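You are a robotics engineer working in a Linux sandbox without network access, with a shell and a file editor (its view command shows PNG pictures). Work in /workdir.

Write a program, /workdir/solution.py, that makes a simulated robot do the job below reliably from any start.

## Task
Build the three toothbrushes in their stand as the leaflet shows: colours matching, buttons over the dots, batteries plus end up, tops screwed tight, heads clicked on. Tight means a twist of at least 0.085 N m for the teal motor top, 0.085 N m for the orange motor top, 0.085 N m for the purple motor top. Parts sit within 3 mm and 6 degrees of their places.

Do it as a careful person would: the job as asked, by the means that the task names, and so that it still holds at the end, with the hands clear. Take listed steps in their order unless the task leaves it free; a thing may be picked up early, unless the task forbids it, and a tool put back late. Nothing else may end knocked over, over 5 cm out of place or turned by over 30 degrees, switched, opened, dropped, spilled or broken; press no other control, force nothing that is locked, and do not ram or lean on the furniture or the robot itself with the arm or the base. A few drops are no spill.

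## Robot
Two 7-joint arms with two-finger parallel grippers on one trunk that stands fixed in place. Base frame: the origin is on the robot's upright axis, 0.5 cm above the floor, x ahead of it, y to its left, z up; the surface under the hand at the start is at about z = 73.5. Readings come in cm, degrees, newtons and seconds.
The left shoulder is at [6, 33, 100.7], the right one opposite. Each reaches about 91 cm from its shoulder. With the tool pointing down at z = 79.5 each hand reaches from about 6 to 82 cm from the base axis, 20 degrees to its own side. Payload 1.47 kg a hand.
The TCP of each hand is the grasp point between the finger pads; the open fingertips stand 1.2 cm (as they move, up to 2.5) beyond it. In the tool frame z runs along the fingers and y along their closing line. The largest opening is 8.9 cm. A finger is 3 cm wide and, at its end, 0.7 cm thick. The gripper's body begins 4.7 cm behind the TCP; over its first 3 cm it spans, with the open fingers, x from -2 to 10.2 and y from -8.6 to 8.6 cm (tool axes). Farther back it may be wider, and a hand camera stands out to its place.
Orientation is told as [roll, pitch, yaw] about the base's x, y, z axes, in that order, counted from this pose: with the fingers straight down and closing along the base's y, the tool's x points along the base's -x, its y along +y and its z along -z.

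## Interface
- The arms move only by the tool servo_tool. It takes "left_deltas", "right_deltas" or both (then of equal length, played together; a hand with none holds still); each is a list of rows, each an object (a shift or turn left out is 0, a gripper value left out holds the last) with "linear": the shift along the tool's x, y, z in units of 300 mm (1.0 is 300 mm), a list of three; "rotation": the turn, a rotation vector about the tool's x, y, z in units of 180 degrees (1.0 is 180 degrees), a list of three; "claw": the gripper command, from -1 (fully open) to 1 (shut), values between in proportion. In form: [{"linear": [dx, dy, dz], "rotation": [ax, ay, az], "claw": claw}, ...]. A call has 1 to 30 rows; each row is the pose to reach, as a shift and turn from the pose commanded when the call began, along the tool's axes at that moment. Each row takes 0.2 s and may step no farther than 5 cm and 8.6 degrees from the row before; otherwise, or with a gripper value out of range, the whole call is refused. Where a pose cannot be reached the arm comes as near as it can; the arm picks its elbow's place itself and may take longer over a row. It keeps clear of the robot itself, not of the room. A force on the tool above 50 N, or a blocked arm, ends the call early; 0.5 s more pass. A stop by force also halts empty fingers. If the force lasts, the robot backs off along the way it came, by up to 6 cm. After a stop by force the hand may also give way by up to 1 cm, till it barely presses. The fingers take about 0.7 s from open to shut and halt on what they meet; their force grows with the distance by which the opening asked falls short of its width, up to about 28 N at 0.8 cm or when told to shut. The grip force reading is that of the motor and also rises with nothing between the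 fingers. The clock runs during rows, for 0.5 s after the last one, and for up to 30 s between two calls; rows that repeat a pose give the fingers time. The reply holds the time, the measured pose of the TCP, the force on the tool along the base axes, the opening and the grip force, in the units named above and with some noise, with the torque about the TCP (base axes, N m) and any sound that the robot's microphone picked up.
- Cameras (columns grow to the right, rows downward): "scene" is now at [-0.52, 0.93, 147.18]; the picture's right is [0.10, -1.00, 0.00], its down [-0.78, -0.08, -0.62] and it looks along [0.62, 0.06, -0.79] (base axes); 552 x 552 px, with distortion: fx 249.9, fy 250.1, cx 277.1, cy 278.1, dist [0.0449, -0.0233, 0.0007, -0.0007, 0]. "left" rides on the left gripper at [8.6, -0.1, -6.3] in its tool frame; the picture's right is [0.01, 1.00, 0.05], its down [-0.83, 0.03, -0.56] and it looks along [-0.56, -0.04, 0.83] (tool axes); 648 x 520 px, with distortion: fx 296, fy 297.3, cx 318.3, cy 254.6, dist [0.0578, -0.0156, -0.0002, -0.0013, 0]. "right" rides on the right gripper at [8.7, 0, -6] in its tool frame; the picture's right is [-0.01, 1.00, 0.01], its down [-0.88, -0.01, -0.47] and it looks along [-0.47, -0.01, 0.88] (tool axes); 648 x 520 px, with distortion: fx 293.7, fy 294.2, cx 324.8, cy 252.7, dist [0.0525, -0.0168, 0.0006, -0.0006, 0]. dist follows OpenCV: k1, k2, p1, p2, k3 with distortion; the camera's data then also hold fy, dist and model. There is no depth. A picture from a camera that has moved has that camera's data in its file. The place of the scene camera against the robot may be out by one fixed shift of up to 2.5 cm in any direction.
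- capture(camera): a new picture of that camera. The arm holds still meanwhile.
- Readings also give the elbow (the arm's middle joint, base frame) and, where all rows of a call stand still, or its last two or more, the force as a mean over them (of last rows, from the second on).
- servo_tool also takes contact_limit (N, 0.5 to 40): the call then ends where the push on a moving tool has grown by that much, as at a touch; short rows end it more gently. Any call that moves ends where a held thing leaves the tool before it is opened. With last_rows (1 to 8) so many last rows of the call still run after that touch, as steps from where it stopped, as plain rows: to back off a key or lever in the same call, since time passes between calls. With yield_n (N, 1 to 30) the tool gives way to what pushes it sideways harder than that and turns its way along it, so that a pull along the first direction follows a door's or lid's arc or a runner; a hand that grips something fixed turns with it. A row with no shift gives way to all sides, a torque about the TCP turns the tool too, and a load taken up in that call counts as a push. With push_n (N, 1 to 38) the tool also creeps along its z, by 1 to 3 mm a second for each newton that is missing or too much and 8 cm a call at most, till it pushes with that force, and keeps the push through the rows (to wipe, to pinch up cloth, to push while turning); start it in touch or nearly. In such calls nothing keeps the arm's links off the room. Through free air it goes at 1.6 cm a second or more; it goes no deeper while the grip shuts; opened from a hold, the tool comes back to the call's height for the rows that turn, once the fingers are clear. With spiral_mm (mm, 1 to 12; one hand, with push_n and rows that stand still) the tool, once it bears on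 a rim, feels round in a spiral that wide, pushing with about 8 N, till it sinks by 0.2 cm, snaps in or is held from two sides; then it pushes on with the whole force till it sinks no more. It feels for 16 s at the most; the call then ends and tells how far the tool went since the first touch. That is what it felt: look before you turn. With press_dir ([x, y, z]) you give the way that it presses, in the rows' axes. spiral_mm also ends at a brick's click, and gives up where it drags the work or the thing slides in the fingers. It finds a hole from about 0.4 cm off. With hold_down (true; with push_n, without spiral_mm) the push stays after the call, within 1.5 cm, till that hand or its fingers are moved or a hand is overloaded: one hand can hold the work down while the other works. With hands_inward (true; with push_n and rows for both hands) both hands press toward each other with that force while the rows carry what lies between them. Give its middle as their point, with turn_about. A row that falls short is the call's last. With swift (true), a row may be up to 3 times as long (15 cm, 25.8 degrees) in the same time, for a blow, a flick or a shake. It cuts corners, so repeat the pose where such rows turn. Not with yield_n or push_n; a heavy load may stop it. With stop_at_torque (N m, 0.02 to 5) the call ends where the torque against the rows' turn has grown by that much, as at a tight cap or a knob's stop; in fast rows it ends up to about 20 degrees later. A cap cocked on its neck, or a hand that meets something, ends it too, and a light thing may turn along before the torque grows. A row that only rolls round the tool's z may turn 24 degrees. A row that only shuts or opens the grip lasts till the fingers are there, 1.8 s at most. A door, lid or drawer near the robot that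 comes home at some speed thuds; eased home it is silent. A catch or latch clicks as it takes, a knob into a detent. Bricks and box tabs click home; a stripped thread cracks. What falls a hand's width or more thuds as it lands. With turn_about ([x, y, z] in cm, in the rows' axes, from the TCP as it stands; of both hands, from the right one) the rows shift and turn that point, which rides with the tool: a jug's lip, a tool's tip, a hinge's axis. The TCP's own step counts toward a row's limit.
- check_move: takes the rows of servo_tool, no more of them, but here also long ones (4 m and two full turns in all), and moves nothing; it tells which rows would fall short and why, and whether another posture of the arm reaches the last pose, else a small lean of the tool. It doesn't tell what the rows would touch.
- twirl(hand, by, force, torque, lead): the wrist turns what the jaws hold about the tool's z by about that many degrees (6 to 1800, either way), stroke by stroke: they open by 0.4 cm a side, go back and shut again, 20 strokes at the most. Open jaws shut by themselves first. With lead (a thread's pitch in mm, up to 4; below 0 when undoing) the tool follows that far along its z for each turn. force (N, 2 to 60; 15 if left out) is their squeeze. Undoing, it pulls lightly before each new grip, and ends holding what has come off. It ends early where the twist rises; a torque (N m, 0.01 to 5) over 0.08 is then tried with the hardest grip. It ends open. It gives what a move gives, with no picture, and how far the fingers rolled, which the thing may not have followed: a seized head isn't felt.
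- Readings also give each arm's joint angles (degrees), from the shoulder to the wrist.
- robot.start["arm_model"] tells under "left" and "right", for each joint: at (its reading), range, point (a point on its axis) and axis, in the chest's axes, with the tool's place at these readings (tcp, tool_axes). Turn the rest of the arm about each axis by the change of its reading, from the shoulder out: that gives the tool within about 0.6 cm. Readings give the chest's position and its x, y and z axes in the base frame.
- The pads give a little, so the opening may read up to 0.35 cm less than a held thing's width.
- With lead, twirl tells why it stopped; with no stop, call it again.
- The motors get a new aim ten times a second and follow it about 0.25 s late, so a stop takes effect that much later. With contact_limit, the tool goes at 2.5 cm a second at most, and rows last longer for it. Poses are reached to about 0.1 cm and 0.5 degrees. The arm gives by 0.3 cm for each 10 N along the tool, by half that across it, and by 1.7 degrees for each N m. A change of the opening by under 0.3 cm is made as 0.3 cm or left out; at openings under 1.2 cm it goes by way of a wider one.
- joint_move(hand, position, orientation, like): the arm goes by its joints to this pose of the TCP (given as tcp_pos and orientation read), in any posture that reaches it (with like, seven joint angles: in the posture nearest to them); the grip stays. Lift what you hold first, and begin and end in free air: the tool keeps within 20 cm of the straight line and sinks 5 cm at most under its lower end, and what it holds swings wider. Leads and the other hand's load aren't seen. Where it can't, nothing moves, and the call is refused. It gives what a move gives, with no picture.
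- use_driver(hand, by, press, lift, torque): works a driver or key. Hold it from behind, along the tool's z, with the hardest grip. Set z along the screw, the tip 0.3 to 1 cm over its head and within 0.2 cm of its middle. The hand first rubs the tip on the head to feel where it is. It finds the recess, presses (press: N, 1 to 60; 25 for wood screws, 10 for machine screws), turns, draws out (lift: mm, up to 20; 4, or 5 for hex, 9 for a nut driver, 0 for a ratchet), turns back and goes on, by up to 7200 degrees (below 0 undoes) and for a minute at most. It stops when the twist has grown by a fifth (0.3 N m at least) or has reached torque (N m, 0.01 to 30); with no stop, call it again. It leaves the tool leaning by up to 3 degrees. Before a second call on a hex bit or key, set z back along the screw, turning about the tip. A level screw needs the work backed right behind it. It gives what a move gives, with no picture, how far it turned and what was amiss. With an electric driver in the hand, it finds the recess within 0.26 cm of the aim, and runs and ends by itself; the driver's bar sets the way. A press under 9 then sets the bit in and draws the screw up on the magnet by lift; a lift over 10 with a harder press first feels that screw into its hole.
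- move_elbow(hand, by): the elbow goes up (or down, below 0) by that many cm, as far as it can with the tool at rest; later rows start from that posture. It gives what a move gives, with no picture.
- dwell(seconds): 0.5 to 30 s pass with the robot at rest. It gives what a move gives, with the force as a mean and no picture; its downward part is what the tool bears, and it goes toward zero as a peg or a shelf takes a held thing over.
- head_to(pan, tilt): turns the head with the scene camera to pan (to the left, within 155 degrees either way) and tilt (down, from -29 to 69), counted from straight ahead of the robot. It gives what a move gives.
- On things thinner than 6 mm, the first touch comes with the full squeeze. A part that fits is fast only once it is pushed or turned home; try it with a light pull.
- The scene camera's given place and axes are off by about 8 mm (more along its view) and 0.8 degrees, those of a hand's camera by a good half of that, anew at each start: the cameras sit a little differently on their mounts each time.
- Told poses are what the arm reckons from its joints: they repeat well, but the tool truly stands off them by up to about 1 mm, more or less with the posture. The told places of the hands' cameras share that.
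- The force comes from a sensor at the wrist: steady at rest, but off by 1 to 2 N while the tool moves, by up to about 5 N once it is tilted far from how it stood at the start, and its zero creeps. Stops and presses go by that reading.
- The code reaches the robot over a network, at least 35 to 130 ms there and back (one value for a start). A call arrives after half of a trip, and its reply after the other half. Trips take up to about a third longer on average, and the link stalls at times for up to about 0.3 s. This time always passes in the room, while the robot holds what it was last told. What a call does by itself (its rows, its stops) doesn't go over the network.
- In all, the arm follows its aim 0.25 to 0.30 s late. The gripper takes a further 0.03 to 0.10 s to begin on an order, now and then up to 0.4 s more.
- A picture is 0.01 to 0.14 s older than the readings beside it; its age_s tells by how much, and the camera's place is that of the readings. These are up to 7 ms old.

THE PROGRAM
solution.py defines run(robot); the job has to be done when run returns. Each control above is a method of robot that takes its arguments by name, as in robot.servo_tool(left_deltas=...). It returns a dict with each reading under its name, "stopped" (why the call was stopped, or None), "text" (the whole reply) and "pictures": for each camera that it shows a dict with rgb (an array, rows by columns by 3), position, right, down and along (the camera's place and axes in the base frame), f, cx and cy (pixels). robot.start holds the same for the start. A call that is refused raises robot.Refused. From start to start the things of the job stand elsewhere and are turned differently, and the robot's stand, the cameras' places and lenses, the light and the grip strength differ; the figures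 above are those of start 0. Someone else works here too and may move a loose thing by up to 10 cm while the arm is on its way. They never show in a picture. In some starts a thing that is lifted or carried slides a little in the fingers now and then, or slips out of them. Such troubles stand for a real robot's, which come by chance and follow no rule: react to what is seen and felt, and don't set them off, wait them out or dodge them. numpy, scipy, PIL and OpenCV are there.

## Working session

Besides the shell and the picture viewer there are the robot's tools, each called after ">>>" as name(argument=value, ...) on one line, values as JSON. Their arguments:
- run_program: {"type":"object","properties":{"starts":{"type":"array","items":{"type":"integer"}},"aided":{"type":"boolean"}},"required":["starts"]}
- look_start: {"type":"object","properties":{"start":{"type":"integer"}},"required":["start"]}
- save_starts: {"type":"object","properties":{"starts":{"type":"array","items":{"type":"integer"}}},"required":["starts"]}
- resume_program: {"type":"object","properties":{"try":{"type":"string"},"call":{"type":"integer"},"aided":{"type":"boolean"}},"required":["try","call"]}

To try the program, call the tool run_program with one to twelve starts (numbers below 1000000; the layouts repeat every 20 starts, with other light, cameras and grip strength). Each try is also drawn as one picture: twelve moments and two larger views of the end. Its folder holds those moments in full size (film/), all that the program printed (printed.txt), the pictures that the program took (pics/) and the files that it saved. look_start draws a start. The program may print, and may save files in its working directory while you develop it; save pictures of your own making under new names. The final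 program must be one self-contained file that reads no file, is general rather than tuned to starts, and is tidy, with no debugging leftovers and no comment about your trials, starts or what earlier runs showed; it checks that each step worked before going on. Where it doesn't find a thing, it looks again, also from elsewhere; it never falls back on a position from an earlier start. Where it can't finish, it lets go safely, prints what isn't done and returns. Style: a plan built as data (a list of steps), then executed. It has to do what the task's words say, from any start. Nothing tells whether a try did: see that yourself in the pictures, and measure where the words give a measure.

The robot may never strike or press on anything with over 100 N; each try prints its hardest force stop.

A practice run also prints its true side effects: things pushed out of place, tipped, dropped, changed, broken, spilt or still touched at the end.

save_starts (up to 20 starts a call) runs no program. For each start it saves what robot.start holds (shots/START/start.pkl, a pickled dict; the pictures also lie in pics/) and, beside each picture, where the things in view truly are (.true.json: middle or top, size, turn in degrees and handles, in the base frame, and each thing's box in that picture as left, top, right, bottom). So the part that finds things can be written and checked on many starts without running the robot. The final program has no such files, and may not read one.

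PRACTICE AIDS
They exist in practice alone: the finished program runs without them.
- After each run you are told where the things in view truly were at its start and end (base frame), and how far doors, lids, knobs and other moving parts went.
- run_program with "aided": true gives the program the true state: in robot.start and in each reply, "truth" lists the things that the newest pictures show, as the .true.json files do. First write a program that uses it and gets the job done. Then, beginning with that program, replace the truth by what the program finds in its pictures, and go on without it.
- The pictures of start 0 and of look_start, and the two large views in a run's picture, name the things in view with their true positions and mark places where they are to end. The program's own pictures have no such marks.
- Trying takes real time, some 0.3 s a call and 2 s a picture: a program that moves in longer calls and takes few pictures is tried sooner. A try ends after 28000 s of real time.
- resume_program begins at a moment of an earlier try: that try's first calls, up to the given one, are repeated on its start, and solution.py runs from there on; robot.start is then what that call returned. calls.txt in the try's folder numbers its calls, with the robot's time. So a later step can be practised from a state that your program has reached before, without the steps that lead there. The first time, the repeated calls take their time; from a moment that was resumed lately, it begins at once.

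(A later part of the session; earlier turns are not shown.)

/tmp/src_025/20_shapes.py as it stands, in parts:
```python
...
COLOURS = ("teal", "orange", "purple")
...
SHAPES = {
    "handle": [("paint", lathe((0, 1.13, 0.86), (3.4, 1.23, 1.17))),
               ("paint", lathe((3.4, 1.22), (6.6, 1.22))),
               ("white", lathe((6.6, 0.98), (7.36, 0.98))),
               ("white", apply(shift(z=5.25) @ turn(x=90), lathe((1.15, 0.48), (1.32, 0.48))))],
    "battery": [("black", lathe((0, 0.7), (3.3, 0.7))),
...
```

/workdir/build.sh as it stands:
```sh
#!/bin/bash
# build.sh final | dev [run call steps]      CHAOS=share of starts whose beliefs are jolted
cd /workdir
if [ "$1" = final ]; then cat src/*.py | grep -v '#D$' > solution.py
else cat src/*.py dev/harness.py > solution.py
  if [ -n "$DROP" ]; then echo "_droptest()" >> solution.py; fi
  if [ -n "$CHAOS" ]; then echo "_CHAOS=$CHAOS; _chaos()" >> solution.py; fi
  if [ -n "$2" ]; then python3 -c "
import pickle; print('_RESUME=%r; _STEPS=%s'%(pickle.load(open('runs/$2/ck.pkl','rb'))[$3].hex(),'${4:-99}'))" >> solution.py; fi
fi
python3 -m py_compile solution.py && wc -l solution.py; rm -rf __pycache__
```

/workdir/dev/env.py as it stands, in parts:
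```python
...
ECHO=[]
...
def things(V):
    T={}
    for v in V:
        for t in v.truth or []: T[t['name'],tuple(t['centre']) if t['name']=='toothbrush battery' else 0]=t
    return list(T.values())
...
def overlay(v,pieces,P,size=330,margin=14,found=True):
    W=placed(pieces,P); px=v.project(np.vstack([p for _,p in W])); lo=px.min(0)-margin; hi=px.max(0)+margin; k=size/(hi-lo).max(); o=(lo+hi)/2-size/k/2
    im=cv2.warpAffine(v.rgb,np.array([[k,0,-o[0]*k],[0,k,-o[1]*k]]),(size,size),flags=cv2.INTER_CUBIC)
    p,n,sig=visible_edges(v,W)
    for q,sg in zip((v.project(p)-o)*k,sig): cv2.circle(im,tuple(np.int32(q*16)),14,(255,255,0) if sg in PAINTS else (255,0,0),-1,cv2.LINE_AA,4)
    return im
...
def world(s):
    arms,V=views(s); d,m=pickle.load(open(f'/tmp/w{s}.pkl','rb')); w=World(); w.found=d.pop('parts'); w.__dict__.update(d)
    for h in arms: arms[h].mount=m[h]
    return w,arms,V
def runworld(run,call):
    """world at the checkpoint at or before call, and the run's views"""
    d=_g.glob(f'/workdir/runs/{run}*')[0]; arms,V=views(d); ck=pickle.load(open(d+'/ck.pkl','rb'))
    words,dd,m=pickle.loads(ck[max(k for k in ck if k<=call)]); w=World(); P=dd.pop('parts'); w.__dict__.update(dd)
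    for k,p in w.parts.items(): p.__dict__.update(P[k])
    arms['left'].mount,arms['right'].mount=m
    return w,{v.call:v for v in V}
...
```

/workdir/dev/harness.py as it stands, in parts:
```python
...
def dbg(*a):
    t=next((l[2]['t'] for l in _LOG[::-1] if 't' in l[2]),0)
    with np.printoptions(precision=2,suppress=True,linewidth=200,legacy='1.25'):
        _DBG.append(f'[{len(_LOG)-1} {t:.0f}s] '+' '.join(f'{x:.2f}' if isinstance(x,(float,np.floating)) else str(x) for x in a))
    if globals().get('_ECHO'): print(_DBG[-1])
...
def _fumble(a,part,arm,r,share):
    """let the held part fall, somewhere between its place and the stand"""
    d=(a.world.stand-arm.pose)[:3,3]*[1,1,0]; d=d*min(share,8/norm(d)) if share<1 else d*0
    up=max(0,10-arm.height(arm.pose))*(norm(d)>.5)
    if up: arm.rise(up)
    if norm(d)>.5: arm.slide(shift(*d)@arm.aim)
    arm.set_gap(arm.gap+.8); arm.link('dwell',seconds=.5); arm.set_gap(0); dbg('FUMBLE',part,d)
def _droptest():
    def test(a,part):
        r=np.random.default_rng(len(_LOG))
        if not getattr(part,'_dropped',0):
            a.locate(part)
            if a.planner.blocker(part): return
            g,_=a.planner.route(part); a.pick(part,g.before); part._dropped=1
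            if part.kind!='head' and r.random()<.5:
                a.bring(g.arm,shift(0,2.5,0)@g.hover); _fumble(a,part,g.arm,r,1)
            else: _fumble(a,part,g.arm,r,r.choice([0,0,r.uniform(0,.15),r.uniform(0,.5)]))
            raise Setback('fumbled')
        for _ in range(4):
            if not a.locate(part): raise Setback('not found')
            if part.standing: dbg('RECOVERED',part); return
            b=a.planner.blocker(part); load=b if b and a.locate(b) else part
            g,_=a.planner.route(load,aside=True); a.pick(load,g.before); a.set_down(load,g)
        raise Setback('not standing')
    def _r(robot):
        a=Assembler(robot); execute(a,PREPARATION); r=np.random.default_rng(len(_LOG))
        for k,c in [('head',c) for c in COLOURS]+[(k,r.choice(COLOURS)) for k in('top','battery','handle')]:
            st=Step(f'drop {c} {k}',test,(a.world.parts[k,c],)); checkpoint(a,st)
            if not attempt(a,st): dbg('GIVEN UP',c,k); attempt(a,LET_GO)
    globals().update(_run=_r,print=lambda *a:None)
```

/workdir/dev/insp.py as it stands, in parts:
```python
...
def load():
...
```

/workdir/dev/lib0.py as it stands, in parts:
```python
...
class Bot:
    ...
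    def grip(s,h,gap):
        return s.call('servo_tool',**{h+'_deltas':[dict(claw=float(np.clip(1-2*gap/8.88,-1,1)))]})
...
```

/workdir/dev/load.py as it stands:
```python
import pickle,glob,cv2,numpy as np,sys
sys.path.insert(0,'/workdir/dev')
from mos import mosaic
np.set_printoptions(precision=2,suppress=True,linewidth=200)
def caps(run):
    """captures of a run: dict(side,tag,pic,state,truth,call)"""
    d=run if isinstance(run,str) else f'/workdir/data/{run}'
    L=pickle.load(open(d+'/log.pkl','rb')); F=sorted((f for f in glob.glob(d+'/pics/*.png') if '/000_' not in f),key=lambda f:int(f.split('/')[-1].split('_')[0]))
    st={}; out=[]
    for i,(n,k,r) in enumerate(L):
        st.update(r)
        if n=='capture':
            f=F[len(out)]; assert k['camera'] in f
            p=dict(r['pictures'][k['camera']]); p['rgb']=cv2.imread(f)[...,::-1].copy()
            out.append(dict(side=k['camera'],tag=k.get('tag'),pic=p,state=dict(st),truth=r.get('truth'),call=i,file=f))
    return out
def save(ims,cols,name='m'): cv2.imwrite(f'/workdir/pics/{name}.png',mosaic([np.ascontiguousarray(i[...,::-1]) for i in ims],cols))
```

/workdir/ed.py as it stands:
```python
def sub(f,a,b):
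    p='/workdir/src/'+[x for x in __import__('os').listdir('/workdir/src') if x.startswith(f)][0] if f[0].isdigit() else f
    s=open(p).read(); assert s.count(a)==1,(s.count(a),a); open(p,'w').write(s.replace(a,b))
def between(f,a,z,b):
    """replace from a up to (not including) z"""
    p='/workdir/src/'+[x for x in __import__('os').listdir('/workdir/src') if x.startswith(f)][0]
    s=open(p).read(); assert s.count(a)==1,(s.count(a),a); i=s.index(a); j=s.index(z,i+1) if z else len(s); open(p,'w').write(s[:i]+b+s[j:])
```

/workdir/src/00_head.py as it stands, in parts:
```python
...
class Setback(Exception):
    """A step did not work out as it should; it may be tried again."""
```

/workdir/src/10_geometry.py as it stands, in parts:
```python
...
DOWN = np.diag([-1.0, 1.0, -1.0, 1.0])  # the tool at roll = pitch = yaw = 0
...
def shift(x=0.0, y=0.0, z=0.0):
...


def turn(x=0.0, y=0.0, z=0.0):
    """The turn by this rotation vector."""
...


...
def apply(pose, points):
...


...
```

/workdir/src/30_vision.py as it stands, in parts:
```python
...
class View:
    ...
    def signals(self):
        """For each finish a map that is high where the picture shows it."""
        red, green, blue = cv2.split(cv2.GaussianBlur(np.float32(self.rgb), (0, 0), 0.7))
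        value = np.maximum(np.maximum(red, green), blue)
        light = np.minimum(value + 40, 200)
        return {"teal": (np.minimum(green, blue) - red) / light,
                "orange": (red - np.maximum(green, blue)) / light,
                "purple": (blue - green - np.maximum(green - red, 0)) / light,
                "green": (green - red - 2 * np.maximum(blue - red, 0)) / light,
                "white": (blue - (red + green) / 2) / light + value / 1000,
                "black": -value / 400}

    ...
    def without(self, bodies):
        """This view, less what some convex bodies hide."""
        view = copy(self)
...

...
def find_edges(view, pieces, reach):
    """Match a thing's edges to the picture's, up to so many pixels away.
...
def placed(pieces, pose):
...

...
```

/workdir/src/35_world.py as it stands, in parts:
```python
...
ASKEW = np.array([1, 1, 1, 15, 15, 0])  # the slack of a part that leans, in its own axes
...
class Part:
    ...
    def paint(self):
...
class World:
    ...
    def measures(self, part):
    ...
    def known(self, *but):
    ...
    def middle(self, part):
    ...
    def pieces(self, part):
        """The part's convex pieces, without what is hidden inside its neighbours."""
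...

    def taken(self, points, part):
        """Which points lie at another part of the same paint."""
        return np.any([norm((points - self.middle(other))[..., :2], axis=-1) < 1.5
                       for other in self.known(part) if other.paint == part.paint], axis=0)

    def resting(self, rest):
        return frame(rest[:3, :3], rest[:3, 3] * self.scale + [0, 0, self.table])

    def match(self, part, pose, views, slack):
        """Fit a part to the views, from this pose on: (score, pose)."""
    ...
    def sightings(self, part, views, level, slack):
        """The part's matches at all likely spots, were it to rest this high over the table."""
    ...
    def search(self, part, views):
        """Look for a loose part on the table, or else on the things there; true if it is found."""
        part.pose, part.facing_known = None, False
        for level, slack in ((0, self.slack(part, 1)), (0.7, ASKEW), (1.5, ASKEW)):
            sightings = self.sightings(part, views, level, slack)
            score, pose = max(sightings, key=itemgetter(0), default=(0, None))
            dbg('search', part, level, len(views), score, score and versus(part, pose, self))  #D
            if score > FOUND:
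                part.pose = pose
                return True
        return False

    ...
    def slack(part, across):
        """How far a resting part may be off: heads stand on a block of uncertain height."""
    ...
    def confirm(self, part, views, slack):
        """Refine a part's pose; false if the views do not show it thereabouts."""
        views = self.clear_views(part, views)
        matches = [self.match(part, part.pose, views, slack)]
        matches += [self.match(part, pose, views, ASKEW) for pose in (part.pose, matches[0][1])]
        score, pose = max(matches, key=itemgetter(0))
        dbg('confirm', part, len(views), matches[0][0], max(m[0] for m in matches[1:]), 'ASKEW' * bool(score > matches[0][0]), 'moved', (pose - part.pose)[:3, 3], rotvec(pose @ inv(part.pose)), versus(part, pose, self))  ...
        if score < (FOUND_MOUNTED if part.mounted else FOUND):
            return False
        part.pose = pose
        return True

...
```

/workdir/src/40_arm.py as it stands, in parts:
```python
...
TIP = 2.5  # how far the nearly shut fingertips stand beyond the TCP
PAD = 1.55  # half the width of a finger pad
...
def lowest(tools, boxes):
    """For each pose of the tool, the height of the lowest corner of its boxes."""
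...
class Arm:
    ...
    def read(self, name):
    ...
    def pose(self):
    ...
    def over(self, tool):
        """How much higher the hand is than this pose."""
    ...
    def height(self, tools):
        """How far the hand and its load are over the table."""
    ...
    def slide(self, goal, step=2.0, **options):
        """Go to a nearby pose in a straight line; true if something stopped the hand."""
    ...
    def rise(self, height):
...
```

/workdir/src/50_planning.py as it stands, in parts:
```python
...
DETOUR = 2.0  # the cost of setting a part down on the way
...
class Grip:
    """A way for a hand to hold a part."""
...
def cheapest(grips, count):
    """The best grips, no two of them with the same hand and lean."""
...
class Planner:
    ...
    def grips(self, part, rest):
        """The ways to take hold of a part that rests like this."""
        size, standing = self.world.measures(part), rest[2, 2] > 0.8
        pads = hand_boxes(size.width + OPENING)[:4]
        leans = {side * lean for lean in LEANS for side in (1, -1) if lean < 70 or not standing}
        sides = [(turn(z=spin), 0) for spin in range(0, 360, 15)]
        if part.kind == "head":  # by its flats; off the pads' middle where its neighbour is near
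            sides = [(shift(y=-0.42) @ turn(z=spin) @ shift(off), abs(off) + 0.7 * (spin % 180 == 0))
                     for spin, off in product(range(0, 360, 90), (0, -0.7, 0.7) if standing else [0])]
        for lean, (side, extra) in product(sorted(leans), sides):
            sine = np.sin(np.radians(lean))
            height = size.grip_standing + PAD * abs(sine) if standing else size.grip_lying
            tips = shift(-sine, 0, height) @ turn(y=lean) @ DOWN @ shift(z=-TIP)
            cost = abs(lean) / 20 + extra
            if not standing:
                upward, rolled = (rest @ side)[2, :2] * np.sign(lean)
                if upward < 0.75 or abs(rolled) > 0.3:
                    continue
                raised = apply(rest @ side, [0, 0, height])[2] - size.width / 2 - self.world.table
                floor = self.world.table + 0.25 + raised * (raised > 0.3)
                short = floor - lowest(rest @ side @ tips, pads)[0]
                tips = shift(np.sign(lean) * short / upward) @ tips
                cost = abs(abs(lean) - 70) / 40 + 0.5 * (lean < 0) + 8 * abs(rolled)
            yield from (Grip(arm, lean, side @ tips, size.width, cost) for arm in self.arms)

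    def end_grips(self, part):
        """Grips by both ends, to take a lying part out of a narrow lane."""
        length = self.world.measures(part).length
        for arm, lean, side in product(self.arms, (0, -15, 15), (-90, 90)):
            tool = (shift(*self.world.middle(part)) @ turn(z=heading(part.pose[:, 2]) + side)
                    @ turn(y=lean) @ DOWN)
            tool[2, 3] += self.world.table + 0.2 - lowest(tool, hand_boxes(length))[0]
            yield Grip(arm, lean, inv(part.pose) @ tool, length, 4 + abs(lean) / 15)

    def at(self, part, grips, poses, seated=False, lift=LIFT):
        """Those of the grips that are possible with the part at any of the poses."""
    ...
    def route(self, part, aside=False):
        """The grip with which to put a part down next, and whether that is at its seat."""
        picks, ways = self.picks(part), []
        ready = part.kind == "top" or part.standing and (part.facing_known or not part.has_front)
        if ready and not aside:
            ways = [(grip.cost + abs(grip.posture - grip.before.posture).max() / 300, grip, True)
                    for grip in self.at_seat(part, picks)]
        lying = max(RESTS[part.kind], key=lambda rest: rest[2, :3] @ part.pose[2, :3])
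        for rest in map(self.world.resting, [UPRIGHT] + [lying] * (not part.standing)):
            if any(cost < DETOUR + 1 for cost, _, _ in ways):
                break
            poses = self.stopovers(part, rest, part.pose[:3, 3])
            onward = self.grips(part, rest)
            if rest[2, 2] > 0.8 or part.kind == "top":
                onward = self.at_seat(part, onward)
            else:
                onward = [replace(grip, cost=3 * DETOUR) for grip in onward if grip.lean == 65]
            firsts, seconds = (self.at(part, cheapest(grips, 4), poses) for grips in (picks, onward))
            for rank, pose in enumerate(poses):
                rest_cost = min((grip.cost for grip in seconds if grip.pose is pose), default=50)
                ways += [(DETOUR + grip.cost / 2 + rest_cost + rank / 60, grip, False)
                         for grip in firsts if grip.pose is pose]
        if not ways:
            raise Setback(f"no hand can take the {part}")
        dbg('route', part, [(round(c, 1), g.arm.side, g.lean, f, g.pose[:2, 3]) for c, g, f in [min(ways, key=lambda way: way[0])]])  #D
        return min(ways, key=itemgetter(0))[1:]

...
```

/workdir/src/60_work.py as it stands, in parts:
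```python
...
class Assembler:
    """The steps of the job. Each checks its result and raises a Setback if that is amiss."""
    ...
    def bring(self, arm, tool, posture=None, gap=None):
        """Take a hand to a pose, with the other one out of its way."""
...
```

View /workdir/pics/m.png

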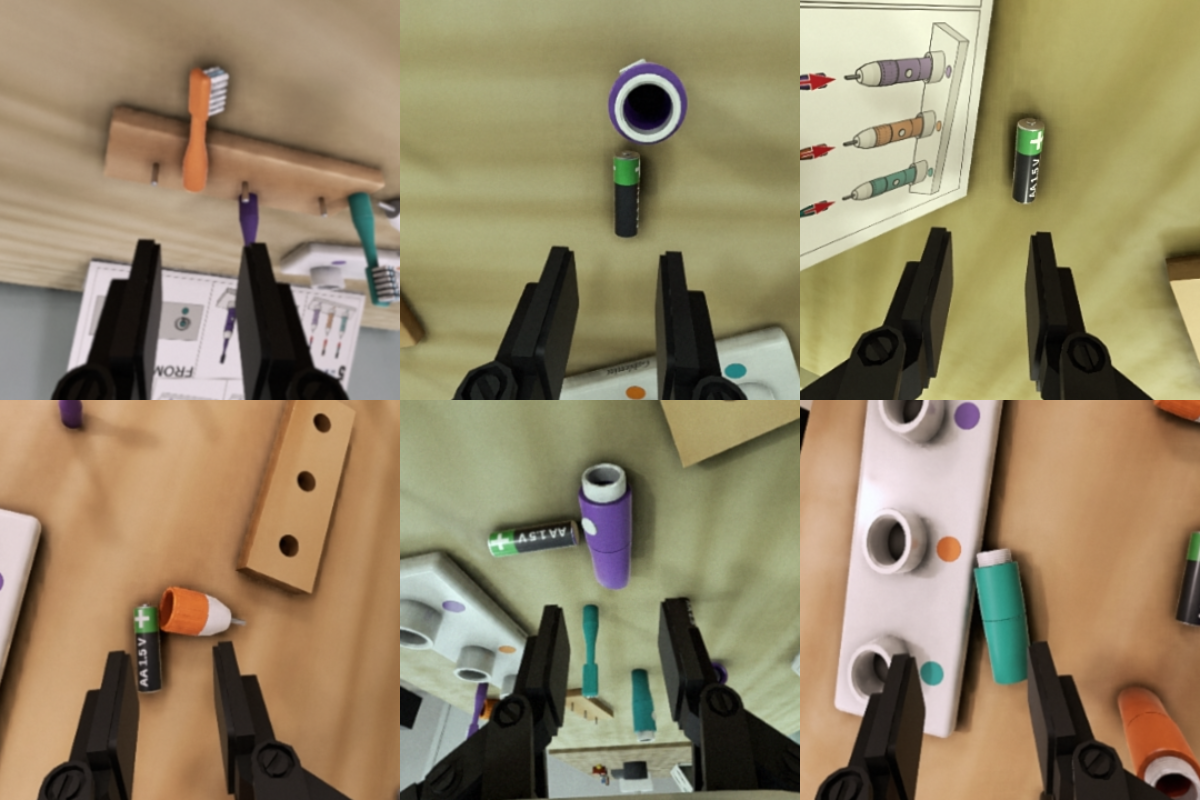

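```bash
cd /workdir && f(){ echo "--- $1"; ./dg 026_start$1 $2 $3 165 | grep -v "hold \|stand "; }; f 128 624 665; f 125 1190 1237; echo; cat runs/026*/dbg.txt | sed "s/ brush's//" | grep -A0 " search " | awk '{print $5,$6,$7,$8,$9,$10,$11,$12}' | awk '$4>0.5 && $4<0.63' | head -40;  cat runs/026*/dbg.txt | grep " gap " | grep head | awk '{print $7}' | sort -n | tr '\n' ' '
```

```text
--- 128
[641 986s] confirm purple battery 2 0.00 -0.01  moved [0. 0. 0.] [ 0.  0. -0.] ERR[-1.8   7.53  0.04] tilt 90.0/90
[641 986s] search purple battery 0 2 0.83 ERR[-0.03  0.04  0.05] tilt 90.0/90
[647 996s] confirm purple battery 2 0.82 0.69  moved [-0.   -0.05 -0.  ] [-0.    0.   -0.57] ERR[-0.03  0.02  0.05] tilt 90.0/90
[647 996s] route purple battery [(3.3, 'left', 65, False, array([ 42., -14.]))]
[652 1005s] there purple battery False 0.77 ERR[-0.03  0.02  0.05] tilt 90.0/90
[654 1010s] gap purple battery 1.37 1.35 27.70 [-0.1, -0.3, -0.4]
[656 1011s] gripped ERR[-0.05  0.03  0.  ] tilt 89.9/90
[665 1027s] lowered purple battery [ 0.02 -0.02  0.01] [-0.7, 0.2, -0.1] ERR[ 0.02  0.08 -0.01] tilt 0.1/0
--- 125
[1193 1750s] there purple battery False 0.60 ERR[-0.06 -0.03  0.04] tilt 90.0/90
[1195 1754s] gap purple battery 1.44 1.45 28.20 [0.8, -1.4, 0.0]
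[1197 1755s] gripped ERR[-0.11 -0.09  0.02] tilt 89.9/90
[1205 1768s] lowered purple battery [ 0.04 -0.03 -0.03] [0.9, -1.3, -0.1] ERR[-0.06 -0.03  0.01] tilt 89.9/90
[1207 1770s] SETBACK not standing
[1224 1794s] confirm purple battery 2 0.53 0.36  moved [ 0.08 -0.06  0.  ] [ 0.    0.   -1.51] ERR[-0.07 -0.01  0.04] tilt 90.0/90
[1224 1794s] search purple battery 0 2 0.65 ERR[ 2.8   2.87 -1.86] tilt 90.0/0
[1230 1808s] confirm purple battery 2 0.00 -0.09  moved [0. 0. 0.] [0. 0. 0.] ERR[ 2.8   2.87 -1.86] tilt 90.0/0
[1230 1808s] search purple battery 0 2 0.58 ERR[-2.28 -2.19  0.05] tilt 90.0/90
[1236 1821s] confirm purple battery 2 0.36 0.25  moved [-0.04  0.08  0.  ] [ 0.    0.   -0.68] ERR[-2.29 -2.13  0.05] tilt 90.0/90
[1236 1821s] search purple battery 0 2 0.61 ERR[ 1.87  3.19 -1.86] tilt 90.0/0
[1236 1821s] SETBACK not found
[1236 1821s] GIVEN UP purple battery

battery 0.70 12 0.59 ERR[-0.03 -0.08 0. ]
battery 0.70 12 0.60 ERR[0.08 0.04 0.04] tilt
handle 0 12 0.56 ERR[0.98 0.48 0.08] yaw
handle 0 3 0.55 ERR[-0.58 -0.36 0.02] yaw
battery 0 12 0.57 ERR[0.21 0.03 0.07] tilt
battery 0 2 0.58 ERR[-2.28 -2.19 0.05] tilt
battery 0 2 0.61 ERR[ 1.87 3.19 -1.86]
battery 0 12 0.61 ERR[0.21 0.22 0.02] tilt
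head 0 12 0.62 ERR[-0.03 -0. -0.35] yaw
handle 0 12 0.62 ERR[1.74 0.58 0.06] yaw
battery 0.70 12 0.51 ERR[-0. -0.19 0.13] tilt
battery 1.50 12 0.51 ERR[-0. -0.19 0.12] tilt
battery 0 12 0.61 ERR[ 0.18 0.13 -0.05]
0.00 0.93 1.00 1.00 1.03 1.05 1.05 1.05 1.05 1.07 1.07 1.07 1.07 1.07 1.07 1.08 1.08 1.08 1.08 1.08 1.08 1.08 1.08 1.08 1.08 1.08 1.08 1.08 1.09 1.09 1.09 1.09 1.09 1.12 1.12 1.12 1.12 1.15 1.15 1.15 1.28 1.33 1.36 1.37 1.37 1.37 1.37 1.39 1.40 1.40 1.40 1.40 1.40 1.40 1.40 1.41 1.41 1.41 1.43 1.43 1.43 1.44 1.44 1.45 1.48 1.48 1.48 1.52 1.52 1.52 1.55 
```

```bash
cd /workdir && ./py - <<'E'
from env import *
np.set_printoptions(precision=2,suppress=True,linewidth=200)
ims=[]
for r,c,name,near in(('026_start125',1224,'battery',[24.8,11.3,73.7]),('026_start127',949,'battery',[71,27,75]),('026_start122',1028,'handle',None)):
    w,V=runworld(r,c); ks=sorted(k for k in V if k<=c)[-2:]; vs=[V[k] for k in ks]; p=w.parts[name,'purple']
    ts=[t for t in vs[-1].truth if name in t['name'] and ('purple' in t['name'] or name=='battery') and 'block' not in t['name']]; t=min(ts,key=lambda t:norm(np.array(t['centre'])-near)) if near else ts[0]
    best=max((w.match(p,shift(*t['centre'])@turn(z=a)@turn(y=90)@shift(z=-w.measures(p).length/2),vs,w.slack(p,.3)) for a in range(0,360,20)),key=lambda m:m[0]); print(best[0],t,[v.place for v in vs])
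    ims+=[overlay(v,w.pieces(p),best[1],margin=25) for v in vs]
    for v in vs:
        e=find_edges(v,placed(w.pieces(p),best[1]),2); print({s:(int((e[4]==s).sum()),round(e[3][e[4]==s].mean(),2)) for s in set(e[4])})
save(ims,4)
E
```

```text
0.5503831545864386 {'name': 'toothbrush battery', 'centre': [26.1, 10.0, 73.7], 'size': [1.4, 1.4, 5.2], 'yaw': 135.0, 'tilt': 90, 'foot_top_z': [72.7, 74.7]} [array([28.81, 18.06, 93.28]), array([17.59,  8.39, 93.19])]
{np.str_('white'): (6, np.float64(0.87)), np.str_('green'): (25, np.float64(0.88)), np.str_('black'): (41, np.float64(0.23))}
{np.str_('white'): (11, np.float64(0.37)), np.str_('green'): (26, np.float64(0.96)), np.str_('black'): (37, np.float64(0.45))}
0.7040794409415876 {'name': 'toothbrush battery', 'centre': [71.6, 26.8, 75.0], 'size': [1.4, 1.4, 4.9], 'yaw': 26.0, 'tilt': 90, 'foot_top_z': [74.1, 76.0]} [array([65.15, 41.12, 94.12]), array([62.29, 14.11, 94.15])]
{np.str_('green'): (21, np.float64(0.99)), np.str_('black'): (37, np.float64(0.37))}
{np.str_('white'): (9, np.float64(0.69)), np.str_('green'): (27, np.float64(1.0)), np.str_('black'): (36, np.float64(0.74))}
0.7176624677027447 {'name': 'purple toothbrush handle', 'centre': [48.4, -25.8, 74.4], 'size': [2.5, 2.5, 7.3], 'yaw': 119.0, 'tilt': 90, 'foot_top_z': [72.8, 76.0]} [array([ 33.5 , -28.43,  92.83]), array([ 58.24, -37.51,  92.84])]
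{np.str_('white'): (8, np.float64(0.95)), np.str_('purple'): (83, np.float64(0.55))}
{np.str_('white'): (23, np.float64(0.61)), np.str_('purple'): (107, np.float64(0.87))}
```

View /workdir/pics/m.png

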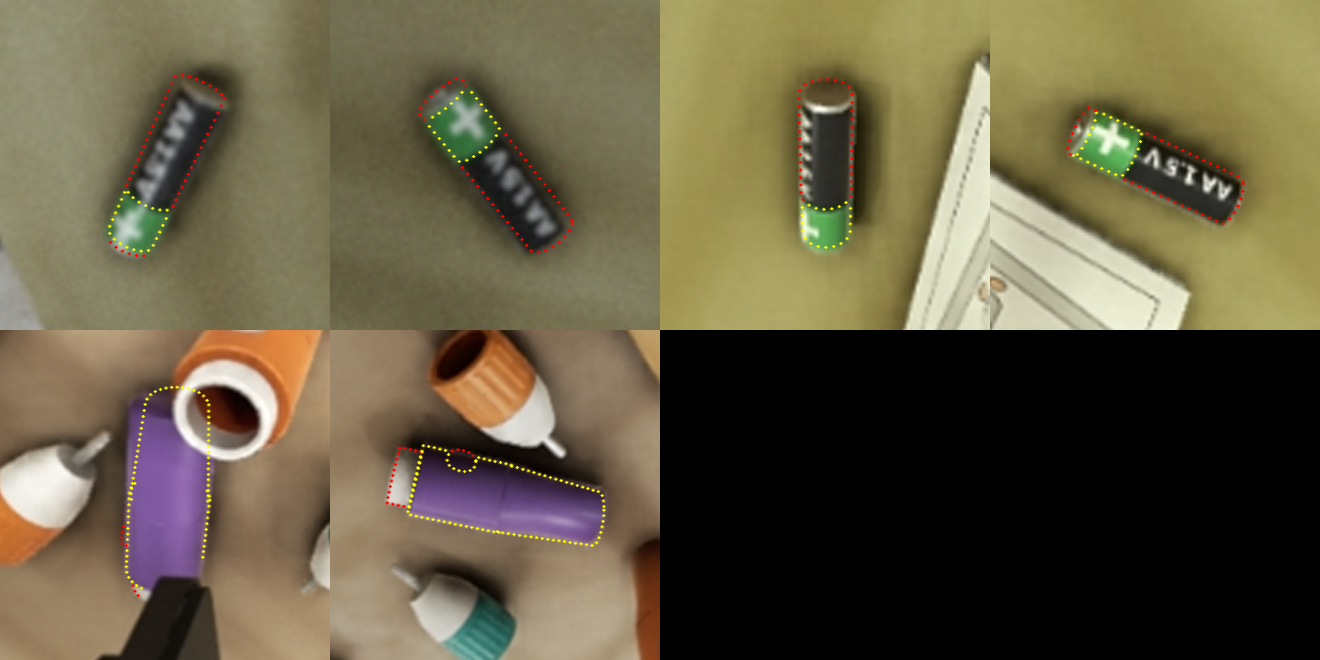

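```bash
cd /workdir && python3 - <<'E'
from ed import *
sub('30','"black": -value / 400}','"black": -np.log(value + 25) / 3}')
sub('35','''        matches += [self.match(part, pose, views, ASKEW) for pose in (part.pose, matches[0][1])]
''','''        matches += [self.match(part, part.pose @ shift(z=z), views, ASKEW) for z in (0, -1, 1)]
''')
sub('35','''        part.pose, part.facing_known = None, False
''','''        part.pose, part.facing_known = None, False
        views = [view.without(map(self.body, self.alike(part))) for view in views]
''')
between('35','    def taken(','    def resting(','''    def alike(self, part):
        return [other for other in self.known(part) if other.paint == part.paint]

    def taken(self, points, part):
        """Which points lie at another part of the same paint."""
        return np.any([norm((points - self.middle(other))[..., :2], axis=-1) < 1.3
                       for other in self.alike(part)], axis=0)

''')
between('50','        for lean, (side, extra) in product','    def end_grips','''        for lean, (side, extra) in product(sorted(leans), sides):
            sine, cosine = np.sin(np.radians(lean)), np.cos(np.radians(lean))
            fingers = turn(y=lean) @ DOWN @ shift(z=-TIP)
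            upward, rolled = (rest @ side)[2, :2] * np.sign(lean)
            if standing:
                tips = shift(-sine, 0, size.grip_standing + PAD * abs(sine))
                cost = abs(lean) / 20 + extra
            elif upward > 0.75 and abs(rolled) < 0.14:  # as far round it as the table allows
                depth = size.width / 2 - 0.1 - PAD * abs(cosine)
                tips = shift(-np.sign(lean) * depth, 0, size.grip_lying)
                short = self.world.table + 0.25 - lowest(rest @ side @ tips @ fingers, pads)[0]
                tips = shift(np.sign(lean) * max(short, 0) / upward) @ tips
                cost = abs(abs(lean) - 70) / 40 + 0.5 * (lean < 0)
            else:
                continue
            for arm in self.arms:
                yield Grip(arm, lean, side @ tips @ fingers, size.width, cost)

''')
sub('50','replace(grip, cost=3 * DETOUR) for grip in onward if grip.lean == 65]','replace(grip, cost=25) for grip in onward if grip.lean == 55]')
sub('50','''            firsts, seconds = (self.at(part, cheapest(grips, 4), poses) for grips in (picks, onward))
''','''            firsts = self.at(part, cheapest(picks, 4 if part.standing else 16), poses)
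            seconds = self.at(part, cheapest(onward, 4), poses)
''')
E
cat > dev/fp.py <<'E'
from env import *
import sys,time
ECHO.clear()
for run in sys.argv[1:]:
    d=f'/workdir/runs/{run}'; ck=pickle.load(open(d+'/ck.pkl','rb')); ks=sorted(ck); w,V=runworld(run,ks[2]); ov=[V[k] for k in sorted(V)[:12]]; T=things(ov); o=[]
    for kind in SHAPES:
        tr=[];fp=[]
        for c in COLOURS:
            p=w.parts[kind,c]; P=p.pose; m=w.middle(p); vs=[v.without(map(w.body,w.alike(p))) for v in ov]; h=[0,0,w.measures(p).length/2]
            S=list(w.sightings(p,vs,0,w.slack(p,1))); tr.append(max([s for s,q in S if norm(apply(q,h)-m)<1]+[0]))
            S2=list(w.sightings(p,vs,1.5,ASKEW)) if c=='orange' or kind=='head' else []
            fp.append([max([s for s,q in X if norm(apply(q,h)-m)>5]+[0]) for X in(S,S2)])
        o.append(f'{kind} {min(tr):.2f} fp {np.max(fp,0).round(2)}')
    print(run,*o,flush=True)
E
cd dev; (timeout 560 python3 fp.py 026_start12{0,1,2,3,4,5} 025_start11{2,3,5} & timeout 560 python3 fp.py 026_start1{26,27,28,29,30,31} 025_start11{6,7,9}; wait)
```

```text
026_start120 handle 0.74 fp [0.47 0.21] battery 0.76 fp [0.32 0.33] top 0.88 fp [0.34 0.23] head 0.90 fp [0.48 0.38]
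026_start126 handle 0.81 fp [0.51 0.13] battery 0.82 fp [0.39 0.43] top 0.95 fp [0.38 0.24] head 0.90 fp [0.49 0.39]
026_start121 handle 0.77 fp [0.37 0.26] battery 0.76 fp [0.41 0.34] top 0.93 fp [0.31 0.21] head 0.83 fp [0.45 0.39]
026_start127 handle 0.79 fp [0.54 0.26] battery 0.85 fp [0.33 0.36] top 0.97 fp [0.37 0.21] head 0.96 fp [0.48 0.36]
026_start122 handle 0.82 fp [0.49 0.14] battery 0.68 fp [0.38 0.24] top 0.94 fp [0.39 0.23] head 0.91 fp [0.4  0.46]
026_start128 handle 0.82 fp [0.48 0.19] battery 0.80 fp [0.36 0.34] top 0.93 fp [0.39 0.29] head 0.95 fp [0.4  0.39]
026_start129 handle 0.77 fp [0.5  0.18] battery 0.85 fp [0.48 0.39] top 0.95 fp [0.41 0.23] head 0.88 fp [0.5  0.48]
026_start123 handle 0.87 fp [0.51 0.2 ] battery 0.82 fp [0.46 0.39] top 0.97 fp [0.32 0.24] head 0.88 fp [0.45 0.36]
026_start130 handle 0.90 fp [0.52 0.14] battery 0.87 fp [0.4  0.38] top 0.92 fp [0.39 0.18] head 0.93 fp [0.46 0.34]
026_start124 handle 0.85 fp [0.46 0.11] battery 0.83 fp [0.37 0.35] top 0.96 fp [0.35 0.14] head 0.95 fp [0.49 0.36]
026_start131 handle 0.85 fp [0.47 0.26] battery 0.78 fp [0.4  0.37] top 0.93 fp [0.4  0.17] head 0.91 fp [0.36 0.52]
026_start125 handle 0.88 fp [0.37 0.12] battery 0.84 fp [0.46 0.39] top 0.96 fp [0.24 0.23] head 0.87 fp [0.36 0.34]
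025_start116 handle 0.86 fp [0.52 0.37] battery 0.79 fp [0.3  0.21] top 0.96 fp [0.48 0.29] head 0.95 fp [0.48 0.36]
025_start112 handle 0.80 fp [0.45 0.29] battery 0.85 fp [0.34 0.26] top 0.96 fp [0.36 0.43] head 0.88 fp [0.43 0.32]
025_start117 handle 0.83 fp [0.5  0.19] battery 0.78 fp [0.38 0.33] top 0.96 fp [0.44 0.2 ] head 0.96 fp [0.38 0.43]
025_start113 handle 0.76 fp [0.43 0.13] battery 0.69 fp [0.35 0.35] top 0.94 fp [0.38 0.15] head 0.94 fp [0.38 0.4 ]
025_start119 handle 0.92 fp [0.43 0.14] battery 0.82 fp [0.39 0.37] top 0.97 fp [0.39 0.27] head 0.93 fp [0.49 0.4 ]
025_start115 handle 0.76 fp [0.46 0.17] battery 0.83 fp [0.34 0.29] top 0.96 fp [0.31 0.21] head 0.80 fp [0.44 0.35]
```

```bash
cd /workdir && python3 - <<'E'
s=open('dev/harness.py').read(); s=s[:s.index('def _droptest')]+'''def _droptest():
    pick,seton,close=Assembler.pick,Assembler.set_on,Assembler.close_on
    def _pick(a,part,grip):
        pick(a,part,grip); r=np.random.default_rng(len(_LOG))
        if not getattr(part,'_dropped',0) and r.random()<.25:
            part._dropped=1; _fumble(a,part,grip.arm,r,r.choice([0,0,r.uniform(0,.15),r.uniform(0,.5)])); raise Setback('fumbled')
    def _seton(a,part,grip):
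        r=np.random.default_rng(len(_LOG)+9999)
        if not getattr(part,'_dropped',0) and r.random()<.12:
            part._dropped=1; a.bring(grip.arm,grip.hover,grip.posture); d=r.choice([0,.5,2.5])*turn(z=r.uniform(0,360))[:3,0]
            if norm(d): grip.arm.slide(shift(*d)@grip.arm.aim)
            dbg('OVERSEAT',d); _fumble(a,part,grip.arm,r,1); raise Setback('fumbled')
        seton(a,part,grip)
    def _close(a,part,grip):
        if not part.standing and grip.width<2:
            arm,tool=grip.arm,grip.pose@grip.grasp
            if not arm.slide(tool,step=.5,contact_limit=6):
                arm.slide(shift(z=-1)@tool,step=.1,contact_limit=3); dbg('TOUCH',part,grip.lean,arm.over(tool),arm.height(arm.pose),arm.read('wrist_force')); arm.rise(1)
        close(a,part,grip)
    Assembler.pick,Assembler.set_on,Assembler.close_on=_pick,_seton,_close
    _p=print
    globals().update(print=lambda t:None if t.startswith('Could') else _p(t[:80]))
'''
open('dev/harness.py','w').write(s)
E
DROP=1 ./build.sh dev; cd dev; timeout 550 python3 plantest.py 6 18 1 9 10 & cd /workdir/dev; timeout 550 python3 plantest.py 7 8 11 12 13; wait
```

```text
1956 solution.py
7 |han L0 R0 R0 |bat L0 L0 L0 |top R85 L65~0/120 R85~0/120 |hea R15>L0 R0 R-15 19
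6 |han L0 L0 L0 |bat L0 L0 R0 |top L75 L85~0/120 R85~0/120 |hea R0 R0 R0 23
8 |han R0 R0 R0 |bat R0 R0 L0 |top R65 R65~0/120 R110>L65~0/120 |hea R0 R0 R0 24
18 |han R0 R0 R0 |bat L0 R0 R0 |top R85(3)>L65 R-65~0/120 R75~0/120 |hea R0 R0 R0 22
11 |han L15 L0 L45 |bat R0 L0 L0 |top R-85>L65 L65~0/120 R15(5)>L65~0/120 |hea R0 R0 R0 18
1 |han L0 L0 R0 |bat L0 L0 L0 |top L65 R65~0/120 R75~0/120 |hea L0 R0>L0 L0 18
12 |han R0 R0 L0 |bat L0 R0 L0 |top R98 R65~0/120 R-65~0/120 |hea R0 R0 R0 17
9 |han R30 R0 R15 |bat L0 L15 R0 |top R75 L-85>L65~0/120 R85~0/120 |hea R-15 R0 R0 19
13 |han R0 L0 L0 |bat R0 R0 L0 |top L65 R65~0/120 R65~0/120 |hea R0 R0 R0 16
10 |han L0 L0 L0 |bat L0 L0 L0 |top R75 R75~0/120 R65~0/120 |hea R0 R0 R0 20
```

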